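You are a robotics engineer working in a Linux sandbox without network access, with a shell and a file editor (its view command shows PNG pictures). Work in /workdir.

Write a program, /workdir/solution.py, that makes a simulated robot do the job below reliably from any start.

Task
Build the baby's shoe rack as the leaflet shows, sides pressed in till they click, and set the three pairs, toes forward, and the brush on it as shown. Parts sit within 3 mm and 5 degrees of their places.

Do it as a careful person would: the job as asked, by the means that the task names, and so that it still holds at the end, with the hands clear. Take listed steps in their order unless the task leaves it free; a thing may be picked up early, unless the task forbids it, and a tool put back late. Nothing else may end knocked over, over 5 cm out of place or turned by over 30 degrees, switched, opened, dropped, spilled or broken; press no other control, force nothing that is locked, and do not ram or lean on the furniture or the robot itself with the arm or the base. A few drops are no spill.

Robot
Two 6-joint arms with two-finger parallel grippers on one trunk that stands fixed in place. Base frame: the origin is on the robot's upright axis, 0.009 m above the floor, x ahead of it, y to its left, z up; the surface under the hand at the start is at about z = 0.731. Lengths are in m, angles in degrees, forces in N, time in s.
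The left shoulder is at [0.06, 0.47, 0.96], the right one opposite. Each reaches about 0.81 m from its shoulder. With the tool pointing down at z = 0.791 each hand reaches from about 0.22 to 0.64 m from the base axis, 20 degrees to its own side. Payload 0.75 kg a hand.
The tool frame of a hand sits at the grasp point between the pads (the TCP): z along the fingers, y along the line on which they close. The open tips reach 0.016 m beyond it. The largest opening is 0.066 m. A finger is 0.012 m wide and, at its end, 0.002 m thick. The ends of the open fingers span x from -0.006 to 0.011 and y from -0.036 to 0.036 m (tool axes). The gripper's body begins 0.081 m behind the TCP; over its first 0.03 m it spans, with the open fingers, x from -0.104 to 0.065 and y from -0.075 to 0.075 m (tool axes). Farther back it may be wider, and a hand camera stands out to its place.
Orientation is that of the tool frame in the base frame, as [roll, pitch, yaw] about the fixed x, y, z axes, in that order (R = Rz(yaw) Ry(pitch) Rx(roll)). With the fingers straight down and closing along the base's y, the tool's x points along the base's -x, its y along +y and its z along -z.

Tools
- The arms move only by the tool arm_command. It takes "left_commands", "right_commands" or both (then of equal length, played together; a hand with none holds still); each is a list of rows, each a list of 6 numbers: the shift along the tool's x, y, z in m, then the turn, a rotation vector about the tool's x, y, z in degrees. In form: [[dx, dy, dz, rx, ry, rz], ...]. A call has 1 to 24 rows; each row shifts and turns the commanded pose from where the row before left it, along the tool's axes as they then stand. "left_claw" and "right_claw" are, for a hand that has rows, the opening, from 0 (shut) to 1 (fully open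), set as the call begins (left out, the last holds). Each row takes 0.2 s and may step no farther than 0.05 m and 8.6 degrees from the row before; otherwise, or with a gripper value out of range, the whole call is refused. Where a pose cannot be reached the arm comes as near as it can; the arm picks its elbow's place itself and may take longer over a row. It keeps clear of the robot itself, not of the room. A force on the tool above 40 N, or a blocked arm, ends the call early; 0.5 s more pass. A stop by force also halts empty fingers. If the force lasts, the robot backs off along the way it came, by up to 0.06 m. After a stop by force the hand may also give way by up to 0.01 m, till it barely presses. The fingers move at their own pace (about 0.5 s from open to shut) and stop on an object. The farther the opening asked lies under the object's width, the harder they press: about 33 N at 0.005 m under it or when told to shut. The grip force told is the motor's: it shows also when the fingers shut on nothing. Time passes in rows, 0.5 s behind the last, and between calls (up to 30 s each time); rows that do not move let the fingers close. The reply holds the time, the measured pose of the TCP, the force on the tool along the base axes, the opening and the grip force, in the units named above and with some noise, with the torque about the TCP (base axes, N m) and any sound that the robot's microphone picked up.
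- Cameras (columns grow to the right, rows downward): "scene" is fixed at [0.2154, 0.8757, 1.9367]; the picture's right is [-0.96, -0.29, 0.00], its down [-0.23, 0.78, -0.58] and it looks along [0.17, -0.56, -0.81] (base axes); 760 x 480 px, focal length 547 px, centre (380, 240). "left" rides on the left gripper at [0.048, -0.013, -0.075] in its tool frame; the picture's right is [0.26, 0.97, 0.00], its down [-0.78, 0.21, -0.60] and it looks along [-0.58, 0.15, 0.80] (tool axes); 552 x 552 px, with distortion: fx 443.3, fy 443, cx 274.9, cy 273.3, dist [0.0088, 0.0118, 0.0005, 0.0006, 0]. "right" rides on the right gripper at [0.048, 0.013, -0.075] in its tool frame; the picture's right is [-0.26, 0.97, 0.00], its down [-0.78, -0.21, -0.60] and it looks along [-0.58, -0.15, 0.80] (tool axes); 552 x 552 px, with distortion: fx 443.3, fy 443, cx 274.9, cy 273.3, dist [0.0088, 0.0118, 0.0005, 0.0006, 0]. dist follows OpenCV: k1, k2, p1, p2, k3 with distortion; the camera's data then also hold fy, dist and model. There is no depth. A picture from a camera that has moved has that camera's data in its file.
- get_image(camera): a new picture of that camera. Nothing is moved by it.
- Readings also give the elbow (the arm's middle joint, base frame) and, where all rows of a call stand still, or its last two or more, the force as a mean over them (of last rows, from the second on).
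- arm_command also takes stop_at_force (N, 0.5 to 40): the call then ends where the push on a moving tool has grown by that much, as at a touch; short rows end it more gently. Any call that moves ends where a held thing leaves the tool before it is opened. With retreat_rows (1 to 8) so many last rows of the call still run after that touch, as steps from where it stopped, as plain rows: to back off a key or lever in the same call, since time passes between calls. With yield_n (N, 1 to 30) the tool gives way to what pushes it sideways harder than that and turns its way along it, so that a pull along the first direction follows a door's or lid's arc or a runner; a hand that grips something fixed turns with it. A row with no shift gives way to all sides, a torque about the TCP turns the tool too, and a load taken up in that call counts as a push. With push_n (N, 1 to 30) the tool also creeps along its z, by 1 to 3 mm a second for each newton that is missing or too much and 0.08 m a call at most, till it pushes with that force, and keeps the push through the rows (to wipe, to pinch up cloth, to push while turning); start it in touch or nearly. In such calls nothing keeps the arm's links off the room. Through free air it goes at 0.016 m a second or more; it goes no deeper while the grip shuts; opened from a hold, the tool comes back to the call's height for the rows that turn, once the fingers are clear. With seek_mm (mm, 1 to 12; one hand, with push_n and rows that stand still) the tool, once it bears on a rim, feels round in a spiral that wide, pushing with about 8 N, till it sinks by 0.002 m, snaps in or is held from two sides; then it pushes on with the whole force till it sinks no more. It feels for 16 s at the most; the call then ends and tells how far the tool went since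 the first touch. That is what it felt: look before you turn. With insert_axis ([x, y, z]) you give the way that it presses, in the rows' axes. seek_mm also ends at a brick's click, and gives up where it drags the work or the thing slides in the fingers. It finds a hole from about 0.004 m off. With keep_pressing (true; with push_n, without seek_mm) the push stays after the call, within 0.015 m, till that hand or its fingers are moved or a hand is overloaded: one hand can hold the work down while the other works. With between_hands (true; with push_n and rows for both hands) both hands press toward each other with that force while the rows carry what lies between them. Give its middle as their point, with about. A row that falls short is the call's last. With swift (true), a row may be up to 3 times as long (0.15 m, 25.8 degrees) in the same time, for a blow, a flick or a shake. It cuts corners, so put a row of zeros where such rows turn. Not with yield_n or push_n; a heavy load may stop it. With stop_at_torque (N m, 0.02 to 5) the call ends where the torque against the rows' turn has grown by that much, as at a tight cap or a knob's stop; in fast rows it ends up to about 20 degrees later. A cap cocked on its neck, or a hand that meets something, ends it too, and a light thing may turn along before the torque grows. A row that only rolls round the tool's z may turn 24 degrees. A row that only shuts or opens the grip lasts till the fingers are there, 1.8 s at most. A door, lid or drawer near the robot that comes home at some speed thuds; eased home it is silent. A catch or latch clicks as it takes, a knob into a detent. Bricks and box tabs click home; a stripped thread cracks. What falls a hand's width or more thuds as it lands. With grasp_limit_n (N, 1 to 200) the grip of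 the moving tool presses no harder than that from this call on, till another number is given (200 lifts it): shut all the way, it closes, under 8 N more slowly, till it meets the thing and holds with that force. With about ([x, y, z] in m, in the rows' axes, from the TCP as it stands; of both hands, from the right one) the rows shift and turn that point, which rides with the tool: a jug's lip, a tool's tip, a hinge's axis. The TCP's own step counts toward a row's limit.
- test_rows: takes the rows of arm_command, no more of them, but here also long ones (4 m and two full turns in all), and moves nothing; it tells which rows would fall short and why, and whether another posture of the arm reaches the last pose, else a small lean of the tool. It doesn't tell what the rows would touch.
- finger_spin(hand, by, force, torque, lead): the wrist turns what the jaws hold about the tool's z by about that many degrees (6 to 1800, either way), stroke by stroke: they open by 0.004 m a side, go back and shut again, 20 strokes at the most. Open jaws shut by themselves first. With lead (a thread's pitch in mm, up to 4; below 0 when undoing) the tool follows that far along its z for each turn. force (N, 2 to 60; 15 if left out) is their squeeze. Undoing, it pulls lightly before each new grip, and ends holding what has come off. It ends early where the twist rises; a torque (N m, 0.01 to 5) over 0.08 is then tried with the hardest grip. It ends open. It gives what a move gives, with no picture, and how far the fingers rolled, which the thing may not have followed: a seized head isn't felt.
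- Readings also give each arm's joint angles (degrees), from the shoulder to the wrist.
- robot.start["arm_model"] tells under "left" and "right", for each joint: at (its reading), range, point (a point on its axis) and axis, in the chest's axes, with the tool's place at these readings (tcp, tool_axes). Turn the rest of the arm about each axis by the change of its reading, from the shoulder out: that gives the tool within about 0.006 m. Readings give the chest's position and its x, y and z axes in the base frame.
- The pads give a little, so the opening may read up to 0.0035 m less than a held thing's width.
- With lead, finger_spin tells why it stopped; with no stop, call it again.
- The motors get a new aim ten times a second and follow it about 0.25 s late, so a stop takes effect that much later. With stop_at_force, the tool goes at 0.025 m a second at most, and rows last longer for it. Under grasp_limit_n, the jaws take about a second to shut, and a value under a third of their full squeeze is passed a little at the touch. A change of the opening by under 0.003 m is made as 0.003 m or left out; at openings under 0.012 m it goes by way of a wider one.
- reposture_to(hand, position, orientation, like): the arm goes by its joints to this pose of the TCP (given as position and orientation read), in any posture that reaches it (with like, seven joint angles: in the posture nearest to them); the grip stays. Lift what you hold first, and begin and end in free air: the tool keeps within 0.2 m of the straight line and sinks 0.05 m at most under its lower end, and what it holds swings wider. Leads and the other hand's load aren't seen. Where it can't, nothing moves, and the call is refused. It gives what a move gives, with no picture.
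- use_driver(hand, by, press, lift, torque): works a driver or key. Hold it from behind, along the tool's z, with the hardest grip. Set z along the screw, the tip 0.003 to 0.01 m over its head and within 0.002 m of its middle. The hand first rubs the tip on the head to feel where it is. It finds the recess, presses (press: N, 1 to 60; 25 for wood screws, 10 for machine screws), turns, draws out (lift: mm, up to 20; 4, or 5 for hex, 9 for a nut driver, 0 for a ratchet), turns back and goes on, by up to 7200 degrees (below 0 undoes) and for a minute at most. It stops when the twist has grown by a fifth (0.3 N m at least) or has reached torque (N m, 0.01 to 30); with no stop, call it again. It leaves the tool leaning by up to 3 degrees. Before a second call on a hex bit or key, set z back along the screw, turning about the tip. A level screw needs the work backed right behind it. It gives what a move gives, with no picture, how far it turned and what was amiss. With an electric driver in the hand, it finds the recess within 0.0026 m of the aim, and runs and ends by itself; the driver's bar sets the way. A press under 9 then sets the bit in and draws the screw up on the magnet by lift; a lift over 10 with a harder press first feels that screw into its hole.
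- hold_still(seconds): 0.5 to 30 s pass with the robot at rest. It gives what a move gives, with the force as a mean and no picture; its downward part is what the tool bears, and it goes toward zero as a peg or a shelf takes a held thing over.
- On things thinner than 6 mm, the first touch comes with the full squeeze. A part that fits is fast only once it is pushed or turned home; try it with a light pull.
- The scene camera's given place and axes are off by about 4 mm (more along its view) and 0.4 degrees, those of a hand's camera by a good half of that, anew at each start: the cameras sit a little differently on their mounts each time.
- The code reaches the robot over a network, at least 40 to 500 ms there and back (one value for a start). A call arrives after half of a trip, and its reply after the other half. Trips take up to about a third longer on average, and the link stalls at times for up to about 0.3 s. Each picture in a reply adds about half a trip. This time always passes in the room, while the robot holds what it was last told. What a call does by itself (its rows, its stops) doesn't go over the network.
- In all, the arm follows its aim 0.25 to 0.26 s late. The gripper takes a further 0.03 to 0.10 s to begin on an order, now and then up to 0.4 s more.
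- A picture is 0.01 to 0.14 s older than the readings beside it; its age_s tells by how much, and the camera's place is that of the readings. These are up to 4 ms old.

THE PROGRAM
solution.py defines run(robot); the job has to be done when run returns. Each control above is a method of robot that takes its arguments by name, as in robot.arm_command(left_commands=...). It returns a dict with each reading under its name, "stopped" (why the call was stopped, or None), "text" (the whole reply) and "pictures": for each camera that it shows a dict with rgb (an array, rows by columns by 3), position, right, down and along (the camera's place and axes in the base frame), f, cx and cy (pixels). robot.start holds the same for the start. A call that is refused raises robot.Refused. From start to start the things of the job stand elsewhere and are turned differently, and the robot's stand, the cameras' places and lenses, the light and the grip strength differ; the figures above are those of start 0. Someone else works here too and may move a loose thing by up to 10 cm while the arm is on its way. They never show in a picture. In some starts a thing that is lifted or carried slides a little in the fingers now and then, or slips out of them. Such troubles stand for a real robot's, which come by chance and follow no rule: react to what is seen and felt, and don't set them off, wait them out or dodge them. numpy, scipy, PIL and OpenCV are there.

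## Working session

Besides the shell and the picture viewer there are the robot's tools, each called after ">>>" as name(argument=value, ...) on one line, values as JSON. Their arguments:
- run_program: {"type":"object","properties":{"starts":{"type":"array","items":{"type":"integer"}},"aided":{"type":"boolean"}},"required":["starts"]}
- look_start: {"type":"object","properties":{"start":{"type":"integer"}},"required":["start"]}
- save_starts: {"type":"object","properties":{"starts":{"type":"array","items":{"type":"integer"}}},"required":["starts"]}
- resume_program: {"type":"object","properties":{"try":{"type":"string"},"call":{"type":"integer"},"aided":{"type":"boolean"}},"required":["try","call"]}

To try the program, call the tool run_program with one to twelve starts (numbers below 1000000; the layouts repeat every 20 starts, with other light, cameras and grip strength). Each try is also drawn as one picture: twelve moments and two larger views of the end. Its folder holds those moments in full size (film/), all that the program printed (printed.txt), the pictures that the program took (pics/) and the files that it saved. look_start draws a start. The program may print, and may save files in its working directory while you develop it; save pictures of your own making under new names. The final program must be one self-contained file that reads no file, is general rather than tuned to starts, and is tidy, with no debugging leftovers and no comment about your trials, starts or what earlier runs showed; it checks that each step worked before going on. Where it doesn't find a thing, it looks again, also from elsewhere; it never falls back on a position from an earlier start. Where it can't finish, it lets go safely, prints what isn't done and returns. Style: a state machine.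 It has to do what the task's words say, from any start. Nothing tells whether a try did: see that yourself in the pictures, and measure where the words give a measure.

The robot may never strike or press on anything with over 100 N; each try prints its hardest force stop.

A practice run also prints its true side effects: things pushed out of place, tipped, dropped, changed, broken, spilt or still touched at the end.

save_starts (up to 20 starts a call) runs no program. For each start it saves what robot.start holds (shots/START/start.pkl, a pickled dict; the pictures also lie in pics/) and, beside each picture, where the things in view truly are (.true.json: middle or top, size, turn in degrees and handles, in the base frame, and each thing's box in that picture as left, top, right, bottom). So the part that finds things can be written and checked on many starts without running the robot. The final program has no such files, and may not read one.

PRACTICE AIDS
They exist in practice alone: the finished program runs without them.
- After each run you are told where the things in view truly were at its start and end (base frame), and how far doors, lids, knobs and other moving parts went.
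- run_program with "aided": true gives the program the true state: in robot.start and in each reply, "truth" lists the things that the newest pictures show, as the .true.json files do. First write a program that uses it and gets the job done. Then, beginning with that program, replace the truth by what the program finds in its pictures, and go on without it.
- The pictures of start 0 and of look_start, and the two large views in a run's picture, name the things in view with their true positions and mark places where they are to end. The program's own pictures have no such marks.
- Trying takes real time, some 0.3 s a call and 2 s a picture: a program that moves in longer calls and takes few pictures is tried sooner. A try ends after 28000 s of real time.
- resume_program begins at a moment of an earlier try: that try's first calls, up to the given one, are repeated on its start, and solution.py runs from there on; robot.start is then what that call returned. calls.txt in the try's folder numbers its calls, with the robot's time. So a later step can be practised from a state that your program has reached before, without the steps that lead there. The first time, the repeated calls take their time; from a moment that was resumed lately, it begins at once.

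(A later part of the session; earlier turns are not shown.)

```bash
cd /workdir && cat src/60_room.py
```

```text
# -------------------------------------------------------------------- room

LYING, SLID = spread(1, 1, 0.01, 0.001, 0.001, 1), spread(5, 1, 5, 3, 6, 2)
PUSHED = LYING * [12, 12, 1, 1, 1, 3]
# The robot's platform, arm bases and mast, and the bounds that the arms keep to, in the base frame.
FIXTURES = np.array([[-500, -640, 770, 171, 640, 832], [-80, 375, 832, 145, 565, 905],
                     [-80, -565, 832, 145, -375, 905], [-80, -40, 832, 40, 40, 2000],
                     [-900, -999, 0, 999, -665, 2000], [-900, 790, 0, 999, 999, 2000],
                     [890, -999, 0, 999, 999, 2000]], float)
TABLE_TOP = np.array([[-2000.0, -2000.0, -300.0, 2000.0, 2000.0, 0.0]])
MAP_CELL = 3.0
MAP = np.stack(np.meshgrid(np.arange(130, 880, MAP_CELL), np.arange(-690, 720, MAP_CELL)), -1)


def scatter(shape, cov):
    """The largest standard deviation of any of a shape's corners along any axis."""
    motion = np.vstack([adjoint(shift(*-corner))[:3] for corner in corners(shape.bounds)])
    return np.sqrt(((motion @ cov) * motion).sum(1).max())


def skin(shape):
    """Points along the edges of a shape's solids."""
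    return np.vstack([np.linspace(a, b, int(norm(a - b) / 14) + 2) for box in shape.solids
                      for a, b in itertools.combinations(corners(box), 2) if (a != b).sum() == 1])


class Obstacles:
    """Boxes in the world, given as (boxes, pose) pairs, and distances to them."""

    def __init__(self, bodies):
        frames = np.array([inverse(pose @ shift(*(box[:3] + box[3:]) / 2)) for boxes, pose in bodies for box in boxes])
        self.axes, self.origin = frames[:, :3, :3], frames[:, :3, 3:]
        self.half = np.array([(box[3:] - box[:3]) / 2 for boxes, _ in bodies for box in boxes])[:, :, None]

    def distance(self, points):
        excess = np.abs(self.axes @ points.T + self.origin) - self.half
        return (np.sqrt(np.square(np.maximum(excess, 0)).sum(1)) + np.minimum(excess.max(1), 0)).min(0)


class Part(Frame):
    """A thing on the table; `known` tells whether its pose can be trusted."""

    def __init__(self, belief, shape):
        super().__init__(belief, None, np.eye(4), np.zeros(6))
        self.shape, self.known, self.slot = shape, False, None
        self.misses, self.redos, self.home, self.failed_grasps = 0, 0, None, []

    def settle(self, parent, local, sigma):
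        self.put(parent, local, sigma)
        self.known, self.misses = True, 0
        if self.home is None:
            self.home = self.pose[:3, 3]

    def flatten(self, level):
        """Takes the part to stand upright on a level."""
        pose = shift(*self.pose[:2, 3], level) @ turn(2, heading(self.pose))
        self.settle(self.parent, self.local @ inverse(self.pose) @ pose, spread(3, 3, 0.2, 0.2, 0.2, 3))

    def scatter(self, other=None):
        jacobian = self.relative(other)[1]
        return scatter(self.shape, jacobian @ self.belief.cov @ jacobian.T)


class Room:
    """The robot and all that is known about the things round it."""

    def __init__(self, robot):
        self.robot, self.belief = robot, Belief()
        self.base = Frame(self.belief, None, shift(z=-740), spread(0, 0, 10, 0, 0, 0))
        self.arms = [Arm(self, hand) for hand in HANDS]
        frame = Frame(self.belief, self.base, picture_pose(robot.start["pictures"]["scene"]),
                      spread(4, 4, 8, 0.4, 0.4, 0.4))
        self.scene = Record(name="scene", frame=frame, palette=Palette(), arm=None, shots=0)
        shapes = [PLINTH, HOLDER, LEAFLET, SIDE, SIDE, *[SLAT] * 6, RAIL, RAIL, *SHOES.values(), BRUSH]
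        self.parts = [Part(self.belief, shape) for shape in shapes]
        self.plinth, self.holder, self.leaflet = self.parts[:3]
        self.pieces = self.parts[3:]
        self.rack, self.clicked, self.table = PLINTH, False, None
        self.random = np.random.default_rng(0)

    def call(self, control, **arguments):
        try:
            reply = getattr(self.robot, control)(**arguments)
        except self.robot.Refused as refusal:
            raise Trouble(f"{control} was refused: {refusal}") from refusal
        self.clicked |= any(sound in str(reply.get("heard")) for sound in ("snap", "click"))
        for arm in self.arms:
            arm.read(reply)
        return reply

    def other(self, arm):
        return self.arms[arm is self.arms[0]]

    def holder_of(self, part):
        return next((arm for arm in self.arms if arm.held is part), None)

    def missing(self):
        return [part for part in self.parts if not part.known and part is not self.leaflet]

    def solids(self, without=()):
        return [(FIXTURES, self.base.pose)] + [(part.shape.solids, part.pose) for part in self.parts
                                               if part.known and part not in without]

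    def obstacles(self, without=(), more=()):
        """All that is in the arms' way; things not found yet may stand anywhere on the table."""
        unknown = 105 if not self.holder.known else 35 if self.missing() else 0
        return Obstacles([(TABLE_TOP, shift(z=unknown)), *self.solids(without), *more])

    def bodies(self, view, without=()):
        to_camera = inverse(view.pose)
        return [(part.shape, to_camera @ part.pose) for part in self.parts if part.known and part not in without]

    def built(self):
        return [self.plinth] + [part for part in self.pieces if part.slot and part.shape in GUIDED]

    def fill(self, slot, part):
        """Notes that a part is in its slot, and brings the shape of the whole rack up to date."""
        part.slot = slot
        if part.shape in GUIDED:
            boxes = [(apply(member.relative(self.plinth)[0], (box[:3] + box[3:]) / 2), (box[3:] - box[:3]) / 2, paint)
                     for member in self.built() for box, paint in zip(member.shape.boxes, member.shape.paints)]
            self.rack = BoxShape("rack", *[(*np.column_stack([middle - half, middle + half]).ravel(), paint, SHARP)
                                           for middle, half, paint in boxes])

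    def hide_robot(self, view):
        """Blanks what the arms may cover in a view."""
        to_camera = inverse(view.pose)
        for arm in self.arms:
            own = arm is view.camera.arm
            for finger in finger_points(FINGER_HULL, arm.gap):
                view.cover(view.clear, apply(to_camera @ arm.tool.pose, finger), 4 if own else 2)
            if not own:
                centres, radii = arm.spheres(arm.tool.q)
                for centre, radius in zip(apply(to_camera, centres), radii):
                    if centre[2] > radius:
                        view.cover(view.clear, centre + radius * BALL, 1)
        view.cover(view.clear, apply(to_camera @ self.base.pose, PLATFORM_SKIN), 1)

    def shoot(self, camera):
        """Takes a picture; a hand's camera is checked against its fingers."""
        picture = self.robot.get_image(camera=camera.name)["pictures"][camera.name]
        arm = camera.arm
        if arm:
            arm.note_pose(picture_pose(picture) @ inverse(arm.mount))
            self.belief.fade(arm.tool.slack, JOINT_SLACK, 0.5)
        view = View(picture, camera)
        camera.shots, camera.view = camera.shots + 1, view
        if arm and camera.shots <= 8 and arm.gap > 30:
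            pose, jacobian = arm.fingers.relative(camera.frame)
            fit = fit_shape(view, FingerShape(arm.gap), pose, jacobian @ self.belief.cov @ jacobian.T, [])
            if fit and fit.share > 0.6:
                self.belief.fuse(jacobian, fit.information, fit.pull)
        view.pose = camera.frame.pose
        self.hide_robot(view)
        return view

    def match(self, view, part, widen=None):
        """Fits a part to a view and takes the result in if it is convincing.

        With `widen`, the part is allowed to have moved by that much.
        """
        arm, shape = self.holder_of(part), part.shape
        pose, jacobian = (arm.glimpse if arm and view.camera is arm.camera else part).relative(view.camera.frame)
        if not view.shows(apply(pose, corners(shape.bounds))):
            return None
        if arm and shape.name == "shoe":
            shape = ShoeShape(shape.paint, shape.curve, np.clip(arm.gap / arm.grasp.width, 0.8, 0.93))
        cov = jacobian @ self.belief.cov @ jacobian.T + (0 if widen is None else covariance(widen, part.local))
        fit = fit_shape(view, shape, pose, cov, self.bodies(view, [part]))
        if fit:
            needed = np.interp(scatter(shape, cov), [1.5, 4, 12, 30], [6, 14, 26, 45])
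            fit.good = fit.share > 0.62 and fit.count * fit.share > needed and fit.surprise < 5
            fit.absent = fit.share < 0.5 and fit.count > 18
            if fit.good:
                if widen is not None:
                    part.blur(widen)
                self.belief.fuse(jacobian, fit.information, fit.pull)
                view.pose = view.camera.frame.pose
                view.learn_colours(fit)
        return fit

    def track_rack(self, view):
        """Notices if the rack has been pushed, by fitting it as a whole."""
        pose, jacobian = self.plinth.relative(view.camera.frame)
        cov, others = jacobian @ self.belief.cov @ jacobian.T, self.bodies(view, self.built())
        still = fit_shape(view, self.rack, pose, cov, others)
        if still and still.count > 30 and still.share < 0.9:
            moved = fit_shape(view, self.rack, pose, cov + covariance(PUSHED, self.plinth.local), others)
            note("  rack", still.count, still.share, moved and moved.share, moved and fmt(moved.twist))
            if moved and moved.share > max(0.72, still.share + 0.07):
                self.plinth.blur(PUSHED)
                self.belief.fuse(jacobian, moved.information / 9, moved.pull / 9)

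    def observe(self, camera):
        """Takes a picture and brings all that it shows up to date."""
        view = self.shoot(camera)
        if self.plinth.known:
            self.track_rack(view)
        for part in sorted(self.parts, key=lambda p: (p is not self.plinth, p.known and p.scatter(camera.frame))):
            if part.known and part is not self.leaflet:
                loose = part.parent is None and part is not self.plinth
                fit = self.match(view, part, LYING * [0.3, 0.3, 1, 1, 1, 0.2] if loose else None)
                if fit and not fit.good and fit.count > 18 and not part.slot and part is not self.plinth:
                    fit = self.match(view, part, SLID if self.holder_of(part) else LYING * [5, 5, 1, 1, 1, 2])
                if fit:
                    part.misses = 0 if fit.good else part.misses + fit.absent
                view.fits[part] = fit
        return view

    def sight(self, view, plane):
        """How well a view shows points that no known thing covers; 1 is from 300 mm straight above."""
        mask = view.clear.copy()
        for shape, pose in self.bodies(view):
            for box in shape.solids:
                if apply(view.pose @ pose, corners(box))[:, 2].max() > plane[0, 0, 2] - 8:
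                    view.cover(mask, apply(pose, corners(box)), 0)
        points = apply(inverse(view.pose), plane)
        seen = sample(mask, view.pixels(points), cv2.INTER_NEAREST) * (points[..., 2] > 50)
        return seen * (300 * (view.pose[2, 3] - plane[..., 2]) / np.square(points).sum(2)) ** 2

    def paint_map(self, views, paints, height):
        """For each cell of a level plane: how much it looks like the paints, and whether it was seen."""
        total, weights = np.zeros(MAP.shape[:2], np.float32), np.zeros(MAP.shape[:2], np.float32)
        plane = np.dstack([MAP, np.full(MAP.shape[:2], height)])
        for view in views:
            points = apply(inverse(view.pose), plane)
            weight = self.sight(view, plane)
            total += weight * sample(view.chance(paints), view.pixels(points))
            weights += weight
        return total / np.maximum(weights, 1e-9), np.float32(weights > 0)

    def map_table(self, views):
        """Notes for each cell of the map how far it lies inside what was seen to be the table top."""
        bare = np.uint8(self.paint_map(views, [TABLE], 0)[0] > 0.5)
        for part in self.parts:
            if part.known and part is not self.leaflet:
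                cells = (apply(part.pose, corners(part.shape.bounds))[:, :2] - MAP[0, 0]) / MAP_CELL
                cv2.fillConvexPoly(bare, cv2.convexHull(np.int32(cells)), 1)
        bare = np.pad(cv2.medianBlur(bare, 5), 20)
        top = binary_fill_holes(cv2.morphologyEx(bare, cv2.MORPH_CLOSE, np.ones((17, 17), np.uint8)))
        labels = cv2.connectedComponents(np.uint8(top))[1]
        top = np.uint8(labels == np.bincount(labels[top]).argmax())
        self.table = MAP_CELL * cv2.distanceTransform(top, cv2.DIST_L2, 3)[20:-20, 20:-20]

    def inland(self, points):
        return sample(self.table, (points[:, :2] - MAP[0, 0]) / MAP_CELL)

    def candidates(self, views, shape, rest, count):
        """Poses at which a shape, resting in the pose `rest` but anywhere, fits the colours best."""
        box = apply(rest, corners(shape.bounds))
        half, middle = np.ptp(box, axis=0)[:2] / 2, box.mean(0)
        shoe = shape.name == "shoe"
        height = 25 if shape is FULL_HOLDER else box[:, 2].max() - (9 if shoe else 3)
        paint, seen = self.paint_map(views, list(set(shape.paints) - {DARK}), height)
        span = MAP_CELL * np.arange(-int(norm(half) / MAP_CELL) - 7, int(norm(half) / MAP_CELL) + 8)
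        offsets = np.stack(np.meshgrid(span, span), -1)
        yaws = np.arange(0, 180, 4 if half.max() > 80 else 10) * DEG
        scores = []
        for yaw in yaws:
            excess = np.abs(offsets @ turn(2, yaw)[:2, :2]) - half
            inside = excess.max(2) < (-3 if shoe else 0)
            kernel = 2.0 * inside / inside.sum()
            for axis in (0, 1):
                rim = (excess[..., axis] > 5) & (excess[..., axis] < 16) & (excess[..., 1 - axis] < 0)
                kernel -= 0.7 * rim / rim.sum()
            scores.append(cv2.filter2D(paint - 0.25 * seen, -1, np.float32(kernel), borderType=cv2.BORDER_CONSTANT))
        best, which = np.max(scores, 0), np.argmax(scores, 0)
        poses = []
        while len(poses) < count and best.max() > 0.55:
            cell = np.unravel_index(best.argmax(), best.shape)
            spot = shift(*MAP[cell]) @ turn(2, yaws[which[cell]])
            best[(np.abs((MAP - MAP[cell]) @ spot[:2, :2]) < half * 0.7 + 6).all(2)] = 0
            poses.append([spot @ turn(2, flip) @ shift(*-middle[:2]) @ rest for flip in (0, np.pi)])
        return poses

    def appraise(self, views, shape, pose, sigma):
        """Fits a supposed part to the views that show it best, and rates the outcome."""
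        cov, rating = covariance(sigma, pose), np.zeros(3)
        middle = apply(pose, corners(shape.bounds).mean(0))
        views = [view for view in views if view.shows(apply(inverse(view.pose) @ pose, corners(shape.bounds)))]

        def worth(view):
            pixels = view.pixels(apply(inverse(view.pose) @ pose, skin(shape)))
            return sample(view.clear, pixels, cv2.INTER_NEAREST).mean() ** 2 / norm(view.pose[:3, 3] - middle)

        for view in sorted(views, key=worth, reverse=True)[:3]:
            fit = fit_shape(view, shape, inverse(view.pose) @ pose, cov, self.bodies(view))
            if fit:
                rating += fit.count * np.array([1, fit.share, fit.quality])
                if fit.share < 0.4 and fit.count > 25:
                    break
                pose = pose @ from_twist(fit.twist)
                cov = np.linalg.solve(np.eye(6) + cov @ fit.information, cov) + covariance(0.4 * LYING, pose)
        count = max(rating[0], 1e-6)
        return Record(shape=shape, pose=pose, share=rating[1] / count, quality=rating[2] / count,
                      good=rating[1] > max(0.66 * count, 25), scatter=scatter(shape, cov))

    def discover(self, views, parts, rests=(np.eye(4),), sigma=LYING * [5, 5, 1, 1, 1, 3]):
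        """Looks in the views for unknown parts that are all of one kind."""
        shape = parts[0].shape
        variants = [SHOES[shape.paint, curve] for curve in (1, -1)] if shape.name == "shoe" else [shape]
        turns = 2 if shape.name in ("shoe", "plinth", "side", "full holder") else 1
        finds = [max((self.appraise(views, variant, pose, sigma) for variant in variants for pose in pair[:turns]),
                     key=lambda find: find.quality)
                 for rest in rests for pair in self.candidates(views, shape, rest, 2 * len(parts) + 2)]
        parts = list(parts)
        for find in sorted(finds, key=lambda find: -find.quality):
            core = apply(find.pose, (skin(shape) + corners(shape.bounds).mean(0)) / 2)
            if parts and find.good and Obstacles(self.solids()).distance(core).min() > 0:
                part = parts.pop()
                part.shape = find.shape
                part.settle(None, find.pose, LYING * [1 + find.scatter, 1 + find.scatter, 1, 1, 1, 1.5])

    def discover_leaflet(self, view):
        """Finds the leaflet's stand, which faces the robot from the back of the table."""
        finds = [self.appraise([view], LEAFLET, shift(x, y) @ turn(2, -90 * DEG) @ turn(0, -30 * DEG),
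                               spread(30, 30, 3, 0.5, 0.5, 5))
                 for x in range(620, 820, 60) for y in range(-200, 300, 70)]
        find = max(finds, key=lambda find: find.quality * find.good)
        if find.good:
            self.leaflet.settle(None, find.pose, LYING)


PLATFORM_SKIN = skin(Record(solids=FIXTURES[:1]))
BALL = unit(np.array([point for point in itertools.product((-1, 0, 1), repeat=3) if any(point)], float)) * 1.05
```

```bash
cd /workdir && cat src/70_motion.py src/75_plan.py
```

```text
# ------------------------------------------------------- moving and looking

OWN_BODY = Obstacles([(FIXTURES[:4], np.eye(4))])


def clearance(arm, q, gap, obstacles, load=None):
    """The free room round the fingers and their load, and that round the rest of the arm.

    The robot keeps its distance from itself by its readings, so these have to leave room too.
    """
    points = np.vstack([*finger_points(FINGER_SKIN, gap), *([] if load is None else [load])])
    centres, radii = arm.spheres(q)
    distance = obstacles.distance(np.vstack([centres, apply(arm.tool.frames(q)[6], points)]))
    fingers, body = distance[len(radii):].min(), (distance[:len(radii)] - radii).min()
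    if centres[:len(GRIPPER), 0].min() < 300:
        read = shift(*SHOULDER[arm.hand]) @ links(q)[6]
        distance = OWN_BODY.distance(apply(read, np.vstack([GRIPPER[:, :3], points[:2 * len(FINGER_SKIN)]]))) - 12
        fingers = min(fingers, distance[len(GRIPPER):].min())
        body = min(body, (distance[:len(GRIPPER)] - GRIPPER[:, 3]).min())
    return fingers, body


def leeway_of(arm):
    """A function that tells the least free room of an arm in a posture, as things stand now."""
    obstacles, other = arm.room.obstacles([arm.held]), arm.room.other(arm)
    load = apply(arm.held.local, skin(arm.held.shape)) if arm.held else None

    def bulk(which, q):
        centres, radii = which.spheres(q)
        return np.vstack([centres, apply(which.tool.frames(q)[6], [0, 0, -30])]), np.append(radii, 58)

    their_centres, their_radii = bulk(other, other.tool.q)

    def leeway(q):
        centres, radii = bulk(arm, q)
        between = (norm(centres[:, None] - their_centres) - radii[:, None] - their_radii).min()
        return min(*clearance(arm, q, arm.gap if arm.held else OPEN, obstacles, load), between - 15)
    return leeway


def raised(arm, q, level, retreat):
    """The posture `q` with the tool lifted to a level and drawn in, farther than asked if need be."""
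    pose, solve = arm.tool.frames(q)[6], arm.tool.solver(DEG)
    inward = unit((SHOULDER[arm.hand] - pose[:3, 3]) * [1, 1, 0])
    for draw in range(retreat, retreat + 121, 15) if pose[2, 3] < level or retreat else ():
        lifted = solve(shift(*draw * inward + max(level - pose[2, 3], 0) * UP) @ pose)
        if lifted is not None and np.abs(lifted - q).max() < 80 * DEG:
            return lifted
    return q


def detours(arm, ends):
    """Yields pairs of postures to pass between two ends: up, over and down at first, then at random."""
    for retreat, level in itertools.product((0, 100, 220), (0, 100, 140, 180, 230, 280, 340)):
        yield [raised(arm, q, level, retreat) for q in ends]
    random = arm.room.random
    for _ in range(150):
        yield [np.clip(q + random.uniform(0, 0.7) * (arm.rest - q + random.normal(0, 0.4, 6)), JOINT_LOW, JOINT_HIGH)
               for q in ends]


def route(arm, goal):
    """A free way to a posture, as low as may be and with a load over the table; None if there is none."""
    leeway, start = leeway_of(arm), arm.target
    ends = [(arm.tool.frames(q)[6, :3, 3], leeway(q)) for q in (start, goal)]
    brink = arm.held and min(70, *arm.room.inland(np.array([end for end, _ in ends])) - 15)

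    def free(q):
        spot = arm.tool.frames(q)[6, :3, 3]
        if arm.held and arm.room.inland(spot[None])[0] < brink:
            return False
        return leeway(q) > min(20, *(room - 2 + 0.15 * norm(spot - end) for end, room in ends))

    for between in detours(arm, (start, goal)) if ends[1][1] > 0 else ():
        stops = [start, *between, goal]
        if all(free(q) for a, b in zip(stops, stops[1:])
               for q in np.linspace(a, b, int(norm((b - a) * [600, 600, 400, 200, 250, 140]) / 22) + 2)[1:]):
            return [b for a, b in zip(stops, stops[1:]) if b is not a for _ in range(2)] or [goal]
    return None


def travel(arm, goal):
    path, other = route(arm, goal), arm.room.other(arm)
    if path is None and not other.held and other.target is not other.rest and goal is not arm.rest:
        travel(other, other.rest)
        path = route(arm, goal)
    if path is None:
        raise Trouble(f"no free way for the {arm.hand} arm")
    arm.follow(path, None if arm.held else OPEN)
    arm.lessons = 0


def vantages(arm, targets, distances, count, lowest=35):
    """Yields free postures that aim the hand's camera at one of the targets, with what it would see.

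    While one is being looked at, the arm is supposed to be in it.
    """
    random, solve, leeway = arm.room.random, arm.tool.solver(), leeway_of(arm)
    to_tool, postures = inverse(arm.camera.frame.local), []
    for _ in range(60 * count):
        azimuth, roll = random.uniform(-np.pi, np.pi, 2)
        q = solve(shift(*targets[random.integers(len(targets))]) @ turn(2, azimuth)
                  @ turn(1, random.uniform(90 + lowest, 175) * DEG) @ turn(2, roll)
                  @ shift(z=-random.uniform(*distances)) @ turn(0, random.uniform(-20, 4) * DEG) @ to_tool)
        if q is not None and abs(q[3]) < 100 * DEG and q[4] > 18 * DEG and -95 * DEG < q[0] * arm.sign < 40 * DEG:
            postures.append(q)
            if len(postures) == 2 * count:
                break
    now, view = arm.tool.q, copy.copy(arm.camera.view)
    try:
        for q in itertools.islice((q for q in postures if leeway(q) > 30), count):
            arm.tool.q = q
            view.follow_camera()
            arm.room.hide_robot(view)
            yield q, view
    finally:
        arm.tool.q = now


def foresee(room, view, parts):
    """The belief as it would be after these parts were found in a view."""
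    belief = copy.deepcopy(room.belief)
    for part in parts:
        pose, jacobian = part.relative(view.camera.frame)
        if view.shows(apply(pose, corners(part.shape.bounds))):
            edges = expected_edges(view, part.shape, pose, room.bodies(view, [part]))
            if plainness(edges).sum() > 18:
                information = edges.motion.T * plainness(edges) @ edges.motion / (0.4 + 0.01 * len(edges.pixel))
                belief.fuse(jacobian, softening(information, part.shape) @ information, np.zeros(6))
    return belief


def look_from_best(options):
    """Takes a picture from the best of (score, arm, posture) that can be got to, if any."""
    for _, arm, q in sorted(options, key=lambda option: 0.05 * norm(option[2] - option[1].target) - option[0]):
        path = route(arm, q)
        if path:
            arm.follow(path, OPEN)
            return arm.room.observe(arm.camera)
    return None


def calibrate(arm):
    """Looks at the plinth from many sides, which tells the errors of the arm and its camera."""
    room, views = arm.room, []
    for _ in range(14):
        reach = 0 if len(views) < 2 else 70
        targets = apply(room.plinth.pose, corners([-reach, -reach, 16, reach, reach, 16]))
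        options = []
        for q, view in vantages(arm, targets, (340, 430) if len(views) < 2 else (270, 380), 25, 50):
            if arm.tool.pose[2, 3] > 170:
                pose, jacobian = room.plinth.relative(arm.camera.frame)
                seen = plainness(expected_edges(view, PLINTH, pose, [])).sum()
                news = np.linalg.slogdet(jacobian @ room.belief.cov @ jacobian.T + np.diag(np.square(2 * FINE)))
                options.append((min(seen, 100) / 8 + (news[1] if views else 0), arm, q))
        view = look_from_best(options)
        if view and view.fits[room.plinth] and view.fits[room.plinth].good:
            views.append(view)
        if len(views) == 7:
            return views
    raise Trouble(f"the {arm.hand} camera doesn't find the plinth")


def sweep(room, views, wanted, most, level=15):
    """Adds views until the wanted cells of the map have been seen well enough."""
    plane = np.dstack([MAP, np.full(MAP.shape[:2], level)])[::5, ::5]
    lack = np.maximum(0.5 * wanted[::5, ::5] - sum(room.sight(view, plane) for view in views), 0)
    for _ in range(most):
        if not (lack > 0.2).any():
            break
        options = [(np.minimum(room.sight(view, plane), lack).sum() / 20, arm, q) for arm in room.arms if not arm.held
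                   for q, view in vantages(arm, plane[lack > 0.2], (290, 420), 25, 50)
                   if arm.tool.pose[2, 3] > 170 and arm.tool.pose[0, 3] < 640]
        view = look_from_best([option for option in options if option[0] > 0.25])
        if not view:
            break
        views.append(view)
        lack = np.maximum(lack - room.sight(view, plane), 0)
    return views


def inspect(room, part, tolerance, reference=None, arms=None, most=4):
    """Looks at a part until its pose is known well enough; False if it isn't seen where it should be."""
    size = norm(np.ptp(corners(part.shape.bounds), axis=0))
    targets = apply(part.pose, (skin(part.shape) + 2 * corners(part.shape.bounds).mean(0)) / 3)
    seen = misses = 0
    for _ in range(most):
        jacobian, options = part.relative(reference)[1], []
        for arm in arms or [arm for arm in room.arms if not arm.held]:
            for q, view in vantages(arm, targets, (130 + size / 5, 260 + size / 3), 40, 20):
                belief = foresee(room, view, {part: 0, room.plinth: 0})
                options.append((-np.log(max(scatter(part.shape, jacobian @ belief.cov @ jacobian.T), 0.7 * tolerance)),
                                arm, q))
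        view = look_from_best(options)
        fit = view and view.fits[part]
        seen, misses = seen + bool(fit and fit.good), misses + bool(fit and fit.absent)
        if misses > seen + 1 or seen > misses and part.scatter(reference) < tolerance:
            break
    return seen > misses


# ---------------------------------------------------------------- planning

APPROACH = 60.0
DETOUR = 3.5
TIER = GROOVE_FLOOR + np.array(STEP_HEIGHT)


class Slot:
    """A place on the plinth; `depth` is how far a part runs between others on its way down into it.

    A bar may also enter its notches a little rolled, which keeps the fingers off the tier behind it.
    """

    def __init__(self, shape, x, y, z, depth):
        self.shape, self.depth = shape, depth
        turns = (0, np.pi) if shape in (SLAT, RAIL, BRUSH) else (0,)
        rolls = np.array([0, 4.5, -4.5, 9, -9] if shape in (SLAT, RAIL) else [0]) * DEG
        self.poses = [shift(x, y, z) @ turn(2, angle) for angle in turns]
        self.entries = [pose @ shift(z=10 + 7 * abs(roll)) @ turn(0, roll) @ shift(z=-10)
                        for roll in rolls for pose in self.poses]

    def nearest(self, pose):
        return max(self.poses, key=lambda goal: goal[:3, 0] @ pose[:3, 0])

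    def error(self, pose):
        """How far a pose on the plinth is from this place, in millimetres; 5 degrees count as 3 mm."""
        offset, box = inverse(self.nearest(pose)) @ pose, corners(self.shape.bounds)
        moved = apply(offset, box) - box
        return max(norm(moved.mean(0)), 0.6 * norm(to_twist(offset)[3:]) / DEG, 0.7 * np.abs(moved[:, 2]).max())


def bar_slots(shape, notches):
    return [Slot(shape, 0, NOTCH_Y[notch], TIER[notch // 4] - 16, 16) for notch in notches]


def pair_slots(paint, x, y, z):
    return [Slot(SHOES[paint, curve], x - 24 * curve, y, z, 15) for curve in (1, -1)]


STEPS = [[Slot(SIDE, x, 0, GROOVE_FLOOR, PLINTH_TOP - GROOVE_FLOOR) for x in (-GROOVE_X, GROOVE_X)],
         bar_slots(SLAT, (0, 1, 2, 4, 5, 6)),
         bar_slots(RAIL, (3, 7)),
         pair_slots(RED, -50, -76.5, TIER[0]) + pair_slots(YELLOW, 50, -76.5, TIER[0]),
         pair_slots(TEAL, -50, 53.5, TIER[1]),
         [Slot(BRUSH, 50, 52, TIER[1], 2)]]


def by_cost(options):
    return sorted(options, key=lambda option: option.cost)


def grasps_of(shape, face, width, top, depth, contacts, most_roll=90, crosswise=False):
    """Ways to hold a part that lies on a face; a contact is (place along the part, place across it, cost).

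    The hand may lean along the part. It may also roll round it, which gives more reach: then one
    fingertip bears low on the near face and the other finger on the far upper edge. Once lifted, the
    part mostly turns square to the fingers.
    """
    grasps, frame = [], inverse(resting(shape, face)) @ turn(2, 90 * DEG * long_axis(shape))
    for (along, across, cost), flip, lean, roll in itertools.product(
            contacts, (0, 180), range(-60, 61, 10), (0, 8, -8, 16, -16, 24, -24, 30, -30, 36, -36, 42, -42)):
        sin, cos = abs(np.sin(roll * DEG)), np.cos(roll * DEG)
        low = max(top - (depth + width * sin) / cos, 1.7 + 4 * sin + 5.1 * cos * abs(np.sin(lean * DEG)))
        overlap = (top - low) * cos - width * sin
        if abs(roll) <= most_roll and overlap > (-3 if shape.name == "shoe" else 2):
            overlap = max(overlap, 2)
            gap = width / cos + overlap * max(0, sin / cos - 0.1)
            section = frame @ shift(along, across) @ turn(2, (flip + 90 * crosswise) * DEG)
            rolled = shift(0, -np.sign(roll) * width / 2, low) @ turn(0, roll * DEG) @ shift(y=np.sign(roll) * gap / 2)
            hand = turn(1, (180 + lean) * DEG) @ shift(*-FINGERTIP)
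            square = Record(width=width, tool=section @ shift(z=top - overlap) @ hand, cost=cost + (lean / 30) ** 2,
                            up=frame[:3, 2], roll=0, firm=abs(roll) <= 16 and cost < 3)
            grasp = Record(width=gap, tool=section @ rolled @ hand, cost=square.cost + (abs(roll) / 8) ** 1.5,
                           up=square.up, roll=roll, firm=square.firm)
            grasp.outcomes = [square] if abs(roll) <= 8 else [square, grasp]
            grasps.append(grasp)
    return grasps


@functools.cache
def grasps_for(shape, face):
    """All the ways to hold a part that lies on a face, handiest first."""
    if shape is SIDE:
        across = 27.5 * (face - 2)
        kinds = [(40, 10, 9, [(-30, across, 0), (-62, across, 3)], 8)] if face else \
            [(10, 95, 23, [(34, 0, 0), (16, 0, 1), (55, 0, 1.5)], 0)]
    elif shape is SLAT:
        kinds = [(16, 16, 9, [(x, 0, abs(x) / 20) for x in (0, 30, -30, 65, -65, 92, -92, 118, -118)])]
    elif shape is RAIL:
        kinds = [(*((16, 32), (32, 16))[face % 2], 10, [(x, 0, abs(x) / 15) for x in (0, 25, -25, 55, -55, 90, -90)])]
    elif shape is BRUSH:
        kinds = [(*((22, 26, 8), (26, 22, 11), (22, 26, 21), (26, 22, 11))[face],
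                  [(y, 0, abs(y) / 16) for y in (0, 16, -16, 32, -32)])]
    else:
        kinds = [(28.5, 24, 13, [(12, 0, 0), (27, 0, 1), (38, 0, 3)]), (35, 16, 8, [(-21, 0, 6)])]
    return by_cost(grasp for kind in kinds for grasp in grasps_of(shape, face, *kind))


# Round one of a side's teeth, with the fingertips on the floors of the notches: this can't slip in a push.
TOOTH_GRASPS = by_cost(grasps_of(SIDE, 0, 15, 95, 6, [(36, 0, 0)], 0, True))


def stance(arm, pose, grasp, obstacles):
    """What it costs an arm to take or leave a part in a pose, and how far to open; None if it can't."""
    tool, solve = pose @ grasp.tool, arm.tool.solver()
    low = solve(tool)
    high = None if low is None else solve(shift(z=APPROACH) @ tool)
    if high is None or np.abs(high - low).max() > 45 * DEG:
        return None
    fingers, body = clearance(arm, low, grasp.width + 4, obstacles)
    if fingers < 1.5 or body < 4:
        return None
    body = min(body, *clearance(arm, high, OPEN, obstacles))
    if body < 4:
        return None
    margin, play = max((min(play, 4, 1.3 * clearance(arm, low, grasp.width + 2 * play, obstacles)[0]), play)
                       for play in (2, 3, 4.5, 7))
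    strain = (max(0, 45 - high[2] / DEG, 60 - low[2] / DEG) / 22) ** 2 + max(0, 25 - min(low[4], high[4]) / DEG) / 15
    tilt = np.median(np.abs(pose[2, :3]))
    return Record(arm=arm, grasp=grasp, pose=pose, play=play, gap=grasp.width + 2 * play,
                  cost=grasp.cost / 2 + 0.6 * (4 - margin) + max(0, 20 - body) / 10 + strain + 8 * tilt)


def stances(room, poses, grasps, obstacles, slack=2.5, limit=np.inf):
    """The stances that cost at most `slack` more than the cheapest, in the order of their cost."""
    found = []
    for grasp, arm, pose in itertools.product(grasps, room.arms, poses):
        if grasp.cost / 2 > limit:
            break
        option = stance(arm, pose, grasp, obstacles)
        if option:
            found.append(option)
            limit = min(limit, option.cost + slack)
    return by_cost(option for option in found if option.cost <= limit)


def takes_of(room, part):
    """The ways to take a part, or the way in which it is held."""
    arm = room.holder_of(part)
    if arm:
        hold = Record(width=arm.grasp.width, tool=inverse(part.local), cost=0, firm=arm.grasp.firm)
        hold.outcomes = [hold]
        return [Record(arm=arm, cost=0, grasp=hold)]
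    grasps = [copy.copy(grasp) for grasp in grasps_for(part.shape, 0)]
    for grasp in grasps:
        grasp.cost += 3 * sum(norm(grasp.tool[:3, 2] - failed.tool[:3, 2]) < 0.1 for failed in part.failed_grasps)
    return stances(room, [part.pose], by_cost(grasps), room.obstacles([part]))


def best_pair(firsts, poses, obstacles, limit=np.inf):
    """The cheapest (cost, first, second) that joins a stance to one with the same hold in one of the poses."""
    best = (limit, None, None)
    for first in firsts:
        square, *others = first.grasp.outcomes
        for pose in poses if first.cost + square.cost / 2 < best[0] else ():
            second = stance(first.arm, pose, square, obstacles)
            if second and first.cost + second.cost < best[0] \
                    and all(stance(first.arm, pose, grasp, obstacles) for grasp in others):
                best = (first.cost + second.cost, first, second)
    return best


def resting_spots(room, part, on_rack):
    """Yields free places where a part can wait: on the table, or also on the plinth or a tier."""
    filled = sum(other.slot is not None for other in room.pieces)
    plinth, uniform = room.plinth.pose, room.random.uniform
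    others = Obstacles(room.solids([part]))
    outline = skin(part.shape)
    outline[:, 2] = np.maximum(outline[:, 2], 14)
    for attempt in range(4000):
        flip = turn(2, np.pi * room.random.integers(2))
        if on_rack and attempt % 3 == 0 and filled < 2:
            pose = plinth @ shift(uniform(-50, 50), 0, PLINTH_TOP) @ turn(2, uniform(-90, 90) * DEG) @ flip
            room_needed = 12
        elif on_rack and attempt % 3 == 0 and filled >= 10:
            y, z = ((-80, TIER[0]), (50, TIER[1]))[attempt % 2]
            pose, room_needed = plinth @ shift(uniform(-85, 85), y, z) @ turn(2, uniform(-35, 35) * DEG) @ flip, 3
        else:
            pose = shift(uniform(250, 680), uniform(-480, 480)) @ turn(2, uniform(0, np.pi)) @ flip
            room_needed = 12 if room.inland(apply(pose, outline)).min() > 25 else np.inf
        if others.distance(apply(pose, outline)).min() > room_needed:
            yield pose


def plan_move(room, part, slot):
    """The move that brings a part to a slot, or to a spot from which it can be brought there, if any."""
    obstacles, takes = room.obstacles([part]), takes_of(room, part)
    goals = [room.plinth.pose @ pose for pose in slot.entries]
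    cost, take, leave = best_pair([take for take in takes if take.grasp.firm], goals, obstacles)
    move = take and Record(part=part, slot=slot, cost=cost, take=take, leave=leave)
    if takes and cost > DETOUR + takes[0].cost:
        leaves = stances(room, goals, [grasp for grasp in grasps_for(part.shape, 0)
                                       if grasp.firm and not grasp.roll], obstacles)
        for spot in itertools.islice(resting_spots(room, part, True), 150 if leaves else 0):
            usable = [take for take in takes[:40] if take.grasp.firm or spot[2, 3] < 20]
            there, take, leave = best_pair(usable, [spot], obstacles, cost - DETOUR - leaves[0].cost)
            if take:
                onward, final, _ = best_pair(leaves[:40], [spot], obstacles, cost - DETOUR - there)
                if final:
                    cost = there + onward + DETOUR
                    move = Record(part=part, slot=None, cost=cost, take=take, leave=leave)
    return move


def future_obstacles(room, part):
    """The obstacles with the rack as it will stand when a part's turn has come."""
    last = max(i for i, step in enumerate(STEPS) if any(slot.shape is part.shape for slot in step))
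    return room.obstacles([part], [(slot.shape.solids, room.plinth.pose @ slot.poses[0])
                                   for step in STEPS[:last + 1] for slot in step])


def effort(room, part, pose, obstacles, limit=np.inf):
    """What it costs at least to take a part from a pose."""
    return min((take.cost for take in stances(room, [pose], grasps_for(part.shape, 0), obstacles, 0, limit)),
               default=np.inf)


def gets_walled_in(room, part):
    later = effort(room, part, part.pose, future_obstacles(room, part))
    return later > 1.5 and later > effort(room, part, part.pose, room.obstacles([part])) + 1.2


def plan_parking(room, part):
    """The move that brings a part to a spot on the table where it will be easy to take, if any."""
    obstacles, later, takes = room.obstacles([part]), future_obstacles(room, part), takes_of(room, part)
    cost, move = np.inf, None
    for spot in itertools.islice(resting_spots(room, part, False), 200 if takes else 0):
        there, take, leave = best_pair(takes[:40], [spot], obstacles, cost)
        onward = 2 * effort(room, part, spot, later, min(3, (cost - there) / 2)) if take else np.inf
        if there + onward < cost:
            cost = there + onward
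            move = Record(part=part, slot=None, cost=cost, take=take, leave=leave)
    return move


def over_plinth(room, part):
    points = apply(part.relative(room.plinth)[0], skin(part.shape))
    return ((np.abs(points[:, :2]) < PLINTH.bounds[3:5] - 4).all(1) & (points[:, 2] > 20)).any()


def moves_toward(room, slots):
    """Yields what might be done next toward filling the slots, most urgent first; None where it can't."""
    loose = [part for part in room.pieces if not part.slot]
    due = [part for part in loose if any(slot.shape is part.shape for slot in slots)]
    middle = np.mean([part.home for part in due], 0)
    slots = sorted(slots, key=lambda slot: -norm((room.plinth.pose @ slot.poses[0])[:3, 3] - middle))
    held = [arm.held for arm in room.arms if arm.held]
    for part in held or [part for part in loose if over_plinth(room, part)]:
        here = part.relative(room.plinth)[0]
        for slot in sorted(slots, key=lambda slot: min(slot.error(here), 15)):
            if slot.shape is part.shape:
                yield plan_move(room, part, slot)
        yield plan_parking(room, part)
    if held:
        return
    for part in loose:
        if part.shape is not SIDE and gets_walled_in(room, part):
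            yield plan_parking(room, part)
    for slot in slots:
        moves = [plan_move(room, part, slot) for part in due if part.shape is slot.shape]
        yield min(filter(None, moves), key=lambda move: move.cost, default=None)
    for part in sorted(loose, key=lambda part: min(norm(part.pose[:3, 3] - other.pose[:3, 3]) for other in due)):
        yield plan_parking(room, part)
```

```bash
cd /workdir && cat src/80_skills.py src/90_job.py
```

```text
# ------------------------------------------------------------------ skills

SETTLING = spread(0.5, 1, 0.5, 1.5, 1, 1.5)


def rise(arm, height=APPROACH):
    """Goes straight up, as far as the arm can."""
    start, solve = arm.tool.frames(arm.target)[6], arm.tool.solver(DEG)
    path = [solve(shift(z=z) @ start) for z in height * np.array([0.04, 0.12, 0.25, 0.45, 0.7, 1])]
    arm.follow([arm.target] + [q for q in path if q is not None])


def confirm(arm, part):
    """Makes sure with the hand's camera that a part lies where it is thought to."""
    arm.room.observe(arm.camera)
    if part.misses:
        raise Trouble(f"the {part.shape.name} isn't where it was")


def take(part, how):
    """Comes down round a part and shuts the fingers on it."""
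    arm = how.arm
    travel(arm, arm.joints(shift(z=APPROACH) @ part.pose @ how.grasp.tool))
    confirm(arm, part)
    tool = part.pose @ how.grasp.tool
    tips = apply(tool, np.vstack(finger_points(FINGER_HULL[:4], how.gap)))
    over = apply(part.pose, corners(part.shape.bounds))[:, 2].max() - tips[:, 2].min() + 6
    arm.grip(how.gap, 1)
    arm.glide(shift(z=over + 4) @ tool, pause=0)
    miss = arm.home_in(shift(z=over) @ tool, corners([-15, 0, 16, 20, 0, 16]), 0.3 + how.play / 6)
    confirm(arm, part)
    arm.glide(tool, 5, pause=2)
    note("take", "hover miss", miss[0], "at grasp", fmt(to_twist(inverse(part.pose @ how.grasp.tool) @ arm.tool.pose)), arm.force)
    if arm.tool.pose[2, 3] > tool[2, 3] + 4.5:
        raise Trouble(f"the fingers don't get round the {part.shape.name}")
    clasp(arm, part, how.grasp)


def clasp(arm, part, grasp):
    part.attach(arm.tool)
    part.nominal = shift(y=-apply(part.local @ grasp.tool, FINGERTIP)[1]) @ part.nominal
    part.blur(SETTLING)
    arm.held, arm.grasp = part, grasp
    arm.glimpse.put(part, np.eye(4), 2 * part.shape.error + spread(0.3, 0.3, 0.7, 0.5, 0.3, 0.1))
    arm.grip(0, 5)
    note("closed", arm.gap, "of", grasp.width)
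    watch_load(arm, [] if grasp.roll else [arm.camera], 0)
    part.blur(SETTLING * [1, 0.3, 1, 1, 1, 0.3])


def lift(arm):
    """Lifts what was taken; the opening tells whether it has turned square to the fingers."""
    part, grasp, square = arm.held, arm.grasp, arm.grasp.outcomes[0]
    rise(arm)
    if grasp.roll and (abs(grasp.roll) <= 8 or arm.gap < 0.47 * (grasp.width + square.width)):
        arm.grasp = square
        part.put(arm.tool, part.local @ grasp.tool @ inverse(square.tool), SETTLING * [4, 1, 4, 2, 1, 1.5])


def check_hold(arm):
    if not arm.holds():
        raise Trouble(f"the {arm.hand} hand doesn't hold the {arm.held.shape.name}")


def watch_load(arm, cameras, slide=1.0):
    """Looks at the held part, which may have slid in the fingers."""
    check_hold(arm)
    arm.held.blur(slide * spread(2, 0.1, 2, 0.2, 2, 0.2))
    for camera in cameras:
        arm.room.observe(camera)
    note("in hand", fmt(to_twist(arm.grasp.tool @ arm.held.local)), arm.held.scatter(arm.tool), "gap", arm.gap)


def foot_of(shape):
    return corners(shape.bounds * [0.85, 0.95, 0, 0.85, 0.95, 0])


def stray(room, part, goal):
    """How far a part lies to the side of a pose on the plinth."""
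    foot = foot_of(part.shape)
    return norm((apply(part.relative(room.plinth)[0], foot) - apply(goal, foot))[:, :2]).max()


def hold_over(arm, goal, height, tolerance):
    """Brings the held part right above a pose on the plinth, until the cameras agree that it is there."""
    room, part = arm.room, arm.held
    for _ in range(3):
        tool = shift(z=height) @ room.plinth.pose @ goal @ inverse(part.local)
        arm.glide(shift(z=4) @ tool, pause=0)
        arm.home_in(tool, apply(part.local, foot_of(part.shape)), tolerance)
        watch_load(arm, [arm.camera, room.other(arm).camera], 0.2)
        note("over", stray(room, part, goal))
        if stray(room, part, goal) < tolerance + 0.7:
            break


def lower(arm, pose, enough):
    """Lowers the held part in short steps till it is `enough` above a pose; False if it catches."""
    tool, touch = pose @ inverse(arm.held.local), 6.5 if arm.held.shape in GUIDED else 4.5

    def height():
        return apply(arm.tool.pose, FINGERTIP)[2] - apply(tool, FINGERTIP)[2]

    aim = height()
    while enough < height() < aim + 14 and norm(arm.force * [0.7, 0.7, 1]) < touch:
        aim -= np.clip(height() + 1, 2, 4)
        arm.glide(shift(z=aim) @ tool, 3, pause=2)
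    note("lowered", height(), fmt(to_twist(inverse(pose) @ arm.held.pose)), arm.force)
    return height() < max(enough, 2.5)


def put_down(arm, goal, depth, tolerance, enough=1.0):
    """Sets the held part into a pose on the plinth, starting over if it catches or lands beside it."""
    room, part = arm.room, arm.held
    for attempt in range(4):
        hold_over(arm, goal, depth + 3, max(0.7, tolerance / 3))
        if lower(arm, room.plinth.pose @ goal, enough) and stray(room, part, goal) < tolerance + 0.4 * attempt:
            return
        rise(arm, depth + 18)
        inspect(room, part, 0.5, room.plinth, most=1)
    raise Trouble(f"the {part.shape.name} doesn't go into its place")


def press(arm):
    """Pushes straight down, harder and harder, until something clicks or the fingers slip."""
    room, force, q, level = arm.room, 10, arm.tool.q, arm.tool.pose[2, 3]
    for _ in range(12):
        if room.clicked or arm.force[2] > 34 or norm(arm.force) > 36 or arm.tool.pose[2, 3] < level - 9:
            break
        arm.follow([q] * 2, push=force, pause=2)
        force += min(5, 37 - norm(arm.force))
    note("press", room.clicked, force, arm.force, arm.tool.pose[2, 3] - level)
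    arm.follow([arm.tool.q], pause=2)
    room.plinth.blur(LYING * [0.5, 0.5, 0, 0, 0, 0.15])


def let_go(arm, gap):
    """Opens the fingers and draws them off upward."""
    part = arm.held
    part.attach(arm.room.plinth if over_plinth(arm.room, part) else None)
    part.blur(spread(1, 1, 2, 2, 2, 1) * (1 if arm.grasp.firm else 3))
    arm.held = None
    arm.grip(gap, 4)
    rise(arm)


# --------------------------------------------------------------------- job

WORK_AREA = (MAP[..., 0] > 195) & (MAP[..., 0] < 770) & (np.abs(MAP[..., 1] - 10) < 550)
SEATED = spread(0.7, 0.7, 2.5, 0.7, 1.5, 0.3)
MOST_MOVES, MOST_TROUBLES, MOST_SEARCHES = 70, 25, 6


class Job:
    """The state machine: each state is a method that returns the name of the next one."""

    def __init__(self, robot):
        self.room = Room(robot)
        self.views, self.move, self.comeback = [], None, "start"
        self.moves = self.troubles = self.searches = 0

    def start(self):
        for arm in self.room.arms:
            arm.reposture(arm.rest)
        self.overview = self.room.shoot(self.room.scene)
        return "find_plinth"

    def find_plinth(self):
        room, views = self.room, []
        room.discover([self.overview], [room.plinth], sigma=LYING * [8, 8, 1, 1, 1, 3])
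        while not room.plinth.known and len(views) < 12:
            sweep(room, views, norm(MAP - [420, 30]) < 150 + 30 * len(views), 1)
            room.discover(views[-1:], [room.plinth], sigma=spread(20, 20, 20, 4, 4, 5))
        if not room.plinth.known:
            raise Trouble("the plinth isn't to be seen")
        pose, doubt = room.plinth.pose, 30 if views else 15
        note("plinth", len(views), pose[:3, 3], heading(pose) / DEG)
        room.plinth.settle(None, shift(*pose[:2, 3]) @ turn(2, heading(pose)), np.zeros(6))
        room.base.blur(spread(doubt, doubt, 0, 0, 0, doubt / 8))
        return "calibrate"

    def calibrate(self):
        room = self.room
        self.views = [view for arm in room.arms for view in calibrate(arm)[2:]]
        room.match(self.overview, room.plinth)
        self.overview.pose = room.scene.frame.pose
        room.discover_leaflet(self.overview)
        note("leaflet", room.leaflet.known, room.leaflet.pose[:3, 3])
        return "survey"

    def survey(self):
        """Looks for all that is missing: first round where it was last, then everywhere."""
        room, area = self.room, WORK_AREA
        if self.moves and self.searches % 3 < 2:
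            area = np.any([norm(MAP - part.pose[:2, 3]) < 190 for part in room.missing()], 0) & (MAP[..., 0] > 185)
        views, self.views = sweep(room, self.views, area, 12), []
        if not room.plinth.known:
            room.discover(views, [room.plinth])
        if not room.holder.known:
            room.holder.shape = FULL_HOLDER
            room.discover(views, [room.holder])
            room.holder.shape = HOLDER
            for side, x in zip(room.pieces, (-HOLDER_X, HOLDER_X)) if room.holder.known else ():
                side.settle(room.holder, shift(x, 0, HOLDER_FLOOR), spread(0.4, 0.6, 0.5, 0.05, 1, 0.1))
        missing = [part for part in room.pieces if not part.known and (part.shape is not SIDE or room.holder.known)]
        for _, group in itertools.groupby(missing, lambda part: (part.shape.name, part.shape.paint)):
            room.discover(views, list(group))
        if room.table is None:
            room.map_table(views)
        note("missing", [i for i, p in enumerate(room.parts) if not p.known])
        self.searches = self.searches + 1 if room.missing() else 0
        return "choose" if self.searches < MOST_SEARCHES else "unload"

    def choose(self):
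        """Settles what is in doubt, then plans the next move."""
        room = self.room
        for part in [room.plinth] + room.pieces:
            if part.known and part.misses > 1 and not part.slot and not room.holder_of(part):
                part.known = inspect(room, part, np.inf)
        if room.missing():
            return "survey"
        filled = [part.slot for part in room.pieces]
        slots = next(filter(None, ([slot for slot in step if slot not in filled] for step in STEPS)), None)
        if not slots:
            return "review"
        self.move, self.moves = next(filter(None, moves_toward(room, slots)), None), self.moves + 1
        if not self.move or self.moves > MOST_MOVES:
            return "unload"
        self.move.goal = inverse(room.plinth.pose) @ self.move.leave.pose
        return "carry" if self.move.take.arm.held else "pick"

    def pick(self):
        part, how = self.move.part, self.move.take
        if not inspect(self.room, part, 0.6, arms=[how.arm], most=2) and part.misses:
            part.misses += 1
            return "choose"
        part.failed_grasps.append(how.grasp)
        take(part, how)
        lift(how.arm)
        part.failed_grasps.clear()
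        return "carry"

    def adapt(self):
        """Fits the end of the move to the way in which the part has come to lie in the fingers."""
        room, move = self.room, self.move
        goals = [room.plinth.pose @ goal for goal in (move.slot.entries if move.slot else [move.goal])
                 if goal[:3, 0] @ move.goal[:3, 0] > 0]
        leave = best_pair(takes_of(room, move.part), goals, room.obstacles([move.part]))[2]
        if leave:
            move.leave, move.goal = leave, inverse(room.plinth.pose) @ leave.pose

    def carry(self):
        room, move, arm = self.room, self.move, self.move.take.arm
        watch_load(arm, [arm.camera], 0.5)
        self.adapt()
        travel(arm, arm.joints(shift(z=APPROACH) @ room.plinth.pose @ move.goal @ inverse(move.part.local)))
        watch_load(arm, [arm.camera], 0.5)
        return "insert" if move.slot else "set_down"

    def set_down(self):
        move, arm = self.move, self.move.take.arm
        put_down(arm, move.goal, 6, 6)
        let_go(arm, move.leave.gap)
        move.part.flatten(move.leave.pose[2, 3])
        return "check"

    def insert(self):
        room, move, part, arm = self.room, self.move, self.move.part, self.move.take.arm
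        guided = part.shape in GUIDED
        arm.glide(shift(z=move.slot.depth + 14) @ room.plinth.pose @ move.goal @ inverse(part.local))
        room.observe(arm.camera)
        inspect(room, part, 0.5 if guided else 1.2, room.plinth, most=3)
        note("inspected", fmt(to_twist(arm.grasp.tool @ part.local)), part.scatter(room.plinth))
        if part.misses > 1 or room.plinth.misses > 1:
            raise Trouble(f"the {part.shape.name} isn't seen over its place")
        self.adapt()
        room.clicked = False
        put_down(arm, move.goal, move.slot.depth, 2.6 if guided else 1.4, 6 if part.shape is SIDE else 1)
        if part.shape is SIDE:
            press(arm)
        let_go(arm, move.leave.gap)
        if guided:
            part.settle(room.plinth, move.slot.nearest(move.goal), SEATED)
        else:
            part.flatten(move.goal[2, 3])
        return "seat" if part.shape is SIDE and not room.clicked else "check"

    def seat(self):
        """Presses a side home that slid through the fingers before it clicked."""
        room, part = self.room, self.move.part
        inspect(room, part, 0.7)
        ways = stances(room, [part.pose], TOOTH_GRASPS, room.obstacles([part]))
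        if not ways:
            raise Trouble("the side can't be pressed")
        how = ways[0]
        how.gap = how.grasp.width + 11
        take(part, how)
        how.arm.glide(shift(z=2) @ room.plinth.pose @ self.move.goal @ inverse(part.local), 3)
        press(how.arm)
        let_go(how.arm, how.gap)
        part.settle(room.plinth, self.move.goal, SEATED)
        return "check"

    def check(self):
        """Looks whether the part lies where it was left, and whether that is near enough to its slot."""
        room, part, slot = self.room, self.move.part, self.move.slot
        seen = [room.observe(arm.camera).fits[part] for arm in room.arms]
        if not any(fit and fit.good for fit in seen) or slot and part.scatter(room.plinth) > 0.9:
            part.known = inspect(room, part, 0.9, room.plinth) or not part.misses
        allowed = 2.7 if part.shape in GUIDED else min(1.9 + 0.2 * part.redos, 2.7)
        if slot and part.shape is SIDE and room.clicked:
            part.known, allowed = True, np.inf
        if slot and part.known and slot.error(part.relative(room.plinth)[0]) < allowed:
            room.fill(slot, part)
        elif slot:
            part.redos += 1
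        note("PLACED" if part.slot else "LEFT", part.shape.name, fmt(to_twist(inverse(self.move.goal) @ part.relative(room.plinth)[0])), part.scatter(room.plinth))
        return "choose"

    def review(self):
        """Looks over the finished rack for anything that was nudged since it was set down."""
        room = self.room
        free = [part for part in room.pieces if part.shape not in GUIDED]
        for part in free:
            part.blur(LYING * [1.5, 1.5, 1, 1, 1, 2])
        for part in free:
            if part.scatter(room.plinth) > 0.9:
                part.known = inspect(room, part, 0.9, room.plinth) or not part.misses
        for part in free:
            note("review", part.shape.name, part.known, part.slot.error(part.local), fmt(to_twist(inverse(part.slot.poses[0]) @ part.local)))
            if not part.known or part.slot.error(part.local) > min(2.3 + 0.2 * part.redos, 2.9):
                part.slot, part.redos = None, part.redos + 1
        return "withdraw" if all(part.slot for part in free) else "choose"

    def recover(self):
        """Gets the hands into free air after a trouble, and notes a part that was lost."""
        for arm in self.room.arms:
            if arm.held:
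                arm.grip(0)
                if not arm.holds():
                    arm.held.attach(None)
                    arm.held.misses, arm.held = 2, None
                    arm.grip(arm.gap + 6)
            if leeway_of(arm)(arm.target) < 15:
                rise(arm)
            if not arm.synced:
                arm.reposture(arm.target)
        return self.comeback

    def unload(self):
        """Sets down what a hand still holds when the job is given up."""
        for arm in self.room.arms:
            if arm.held:
                with contextlib.suppress(Trouble):
                    move = plan_parking(self.room, arm.held)
                    if move:
                        travel(arm, arm.joints(shift(z=APPROACH) @ move.leave.pose @ inverse(arm.held.local)))
                with contextlib.suppress(Trouble):
                    lower(arm, shift(z=-arm.held.pose[2, 3]) @ arm.held.pose, 1)
                let_go(arm, arm.gap + 8)
        return "withdraw"

    def withdraw(self):
        for arm in self.room.arms:
            with contextlib.suppress(Trouble):
                travel(arm, arm.rest)
        return "report"

    def report(self):
        filled = [part.slot for part in self.room.pieces]
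        left = [slot.shape.name for step in STEPS for slot in step if slot not in filled]
        print(f"Not done; not in place: {', '.join(left)}." if left else "The rack is built and filled.")

    def after_trouble(self, state):
        """The state to go on with when one has failed."""
        self.troubles += 1
        if state != "recover":
            self.comeback = state if state in ("start", "find_plinth", "calibrate") else "choose"
        return "withdraw" if state == "unload" else "recover" if self.troubles < MOST_TROUBLES else "unload"


def run(robot):
    job, state = Job(robot), "start"
    while state:
        try:
            state = getattr(job, state)()
        except Trouble as trouble:
            print(f"{state}: {trouble}")
            state = job.after_trouble(state)
```

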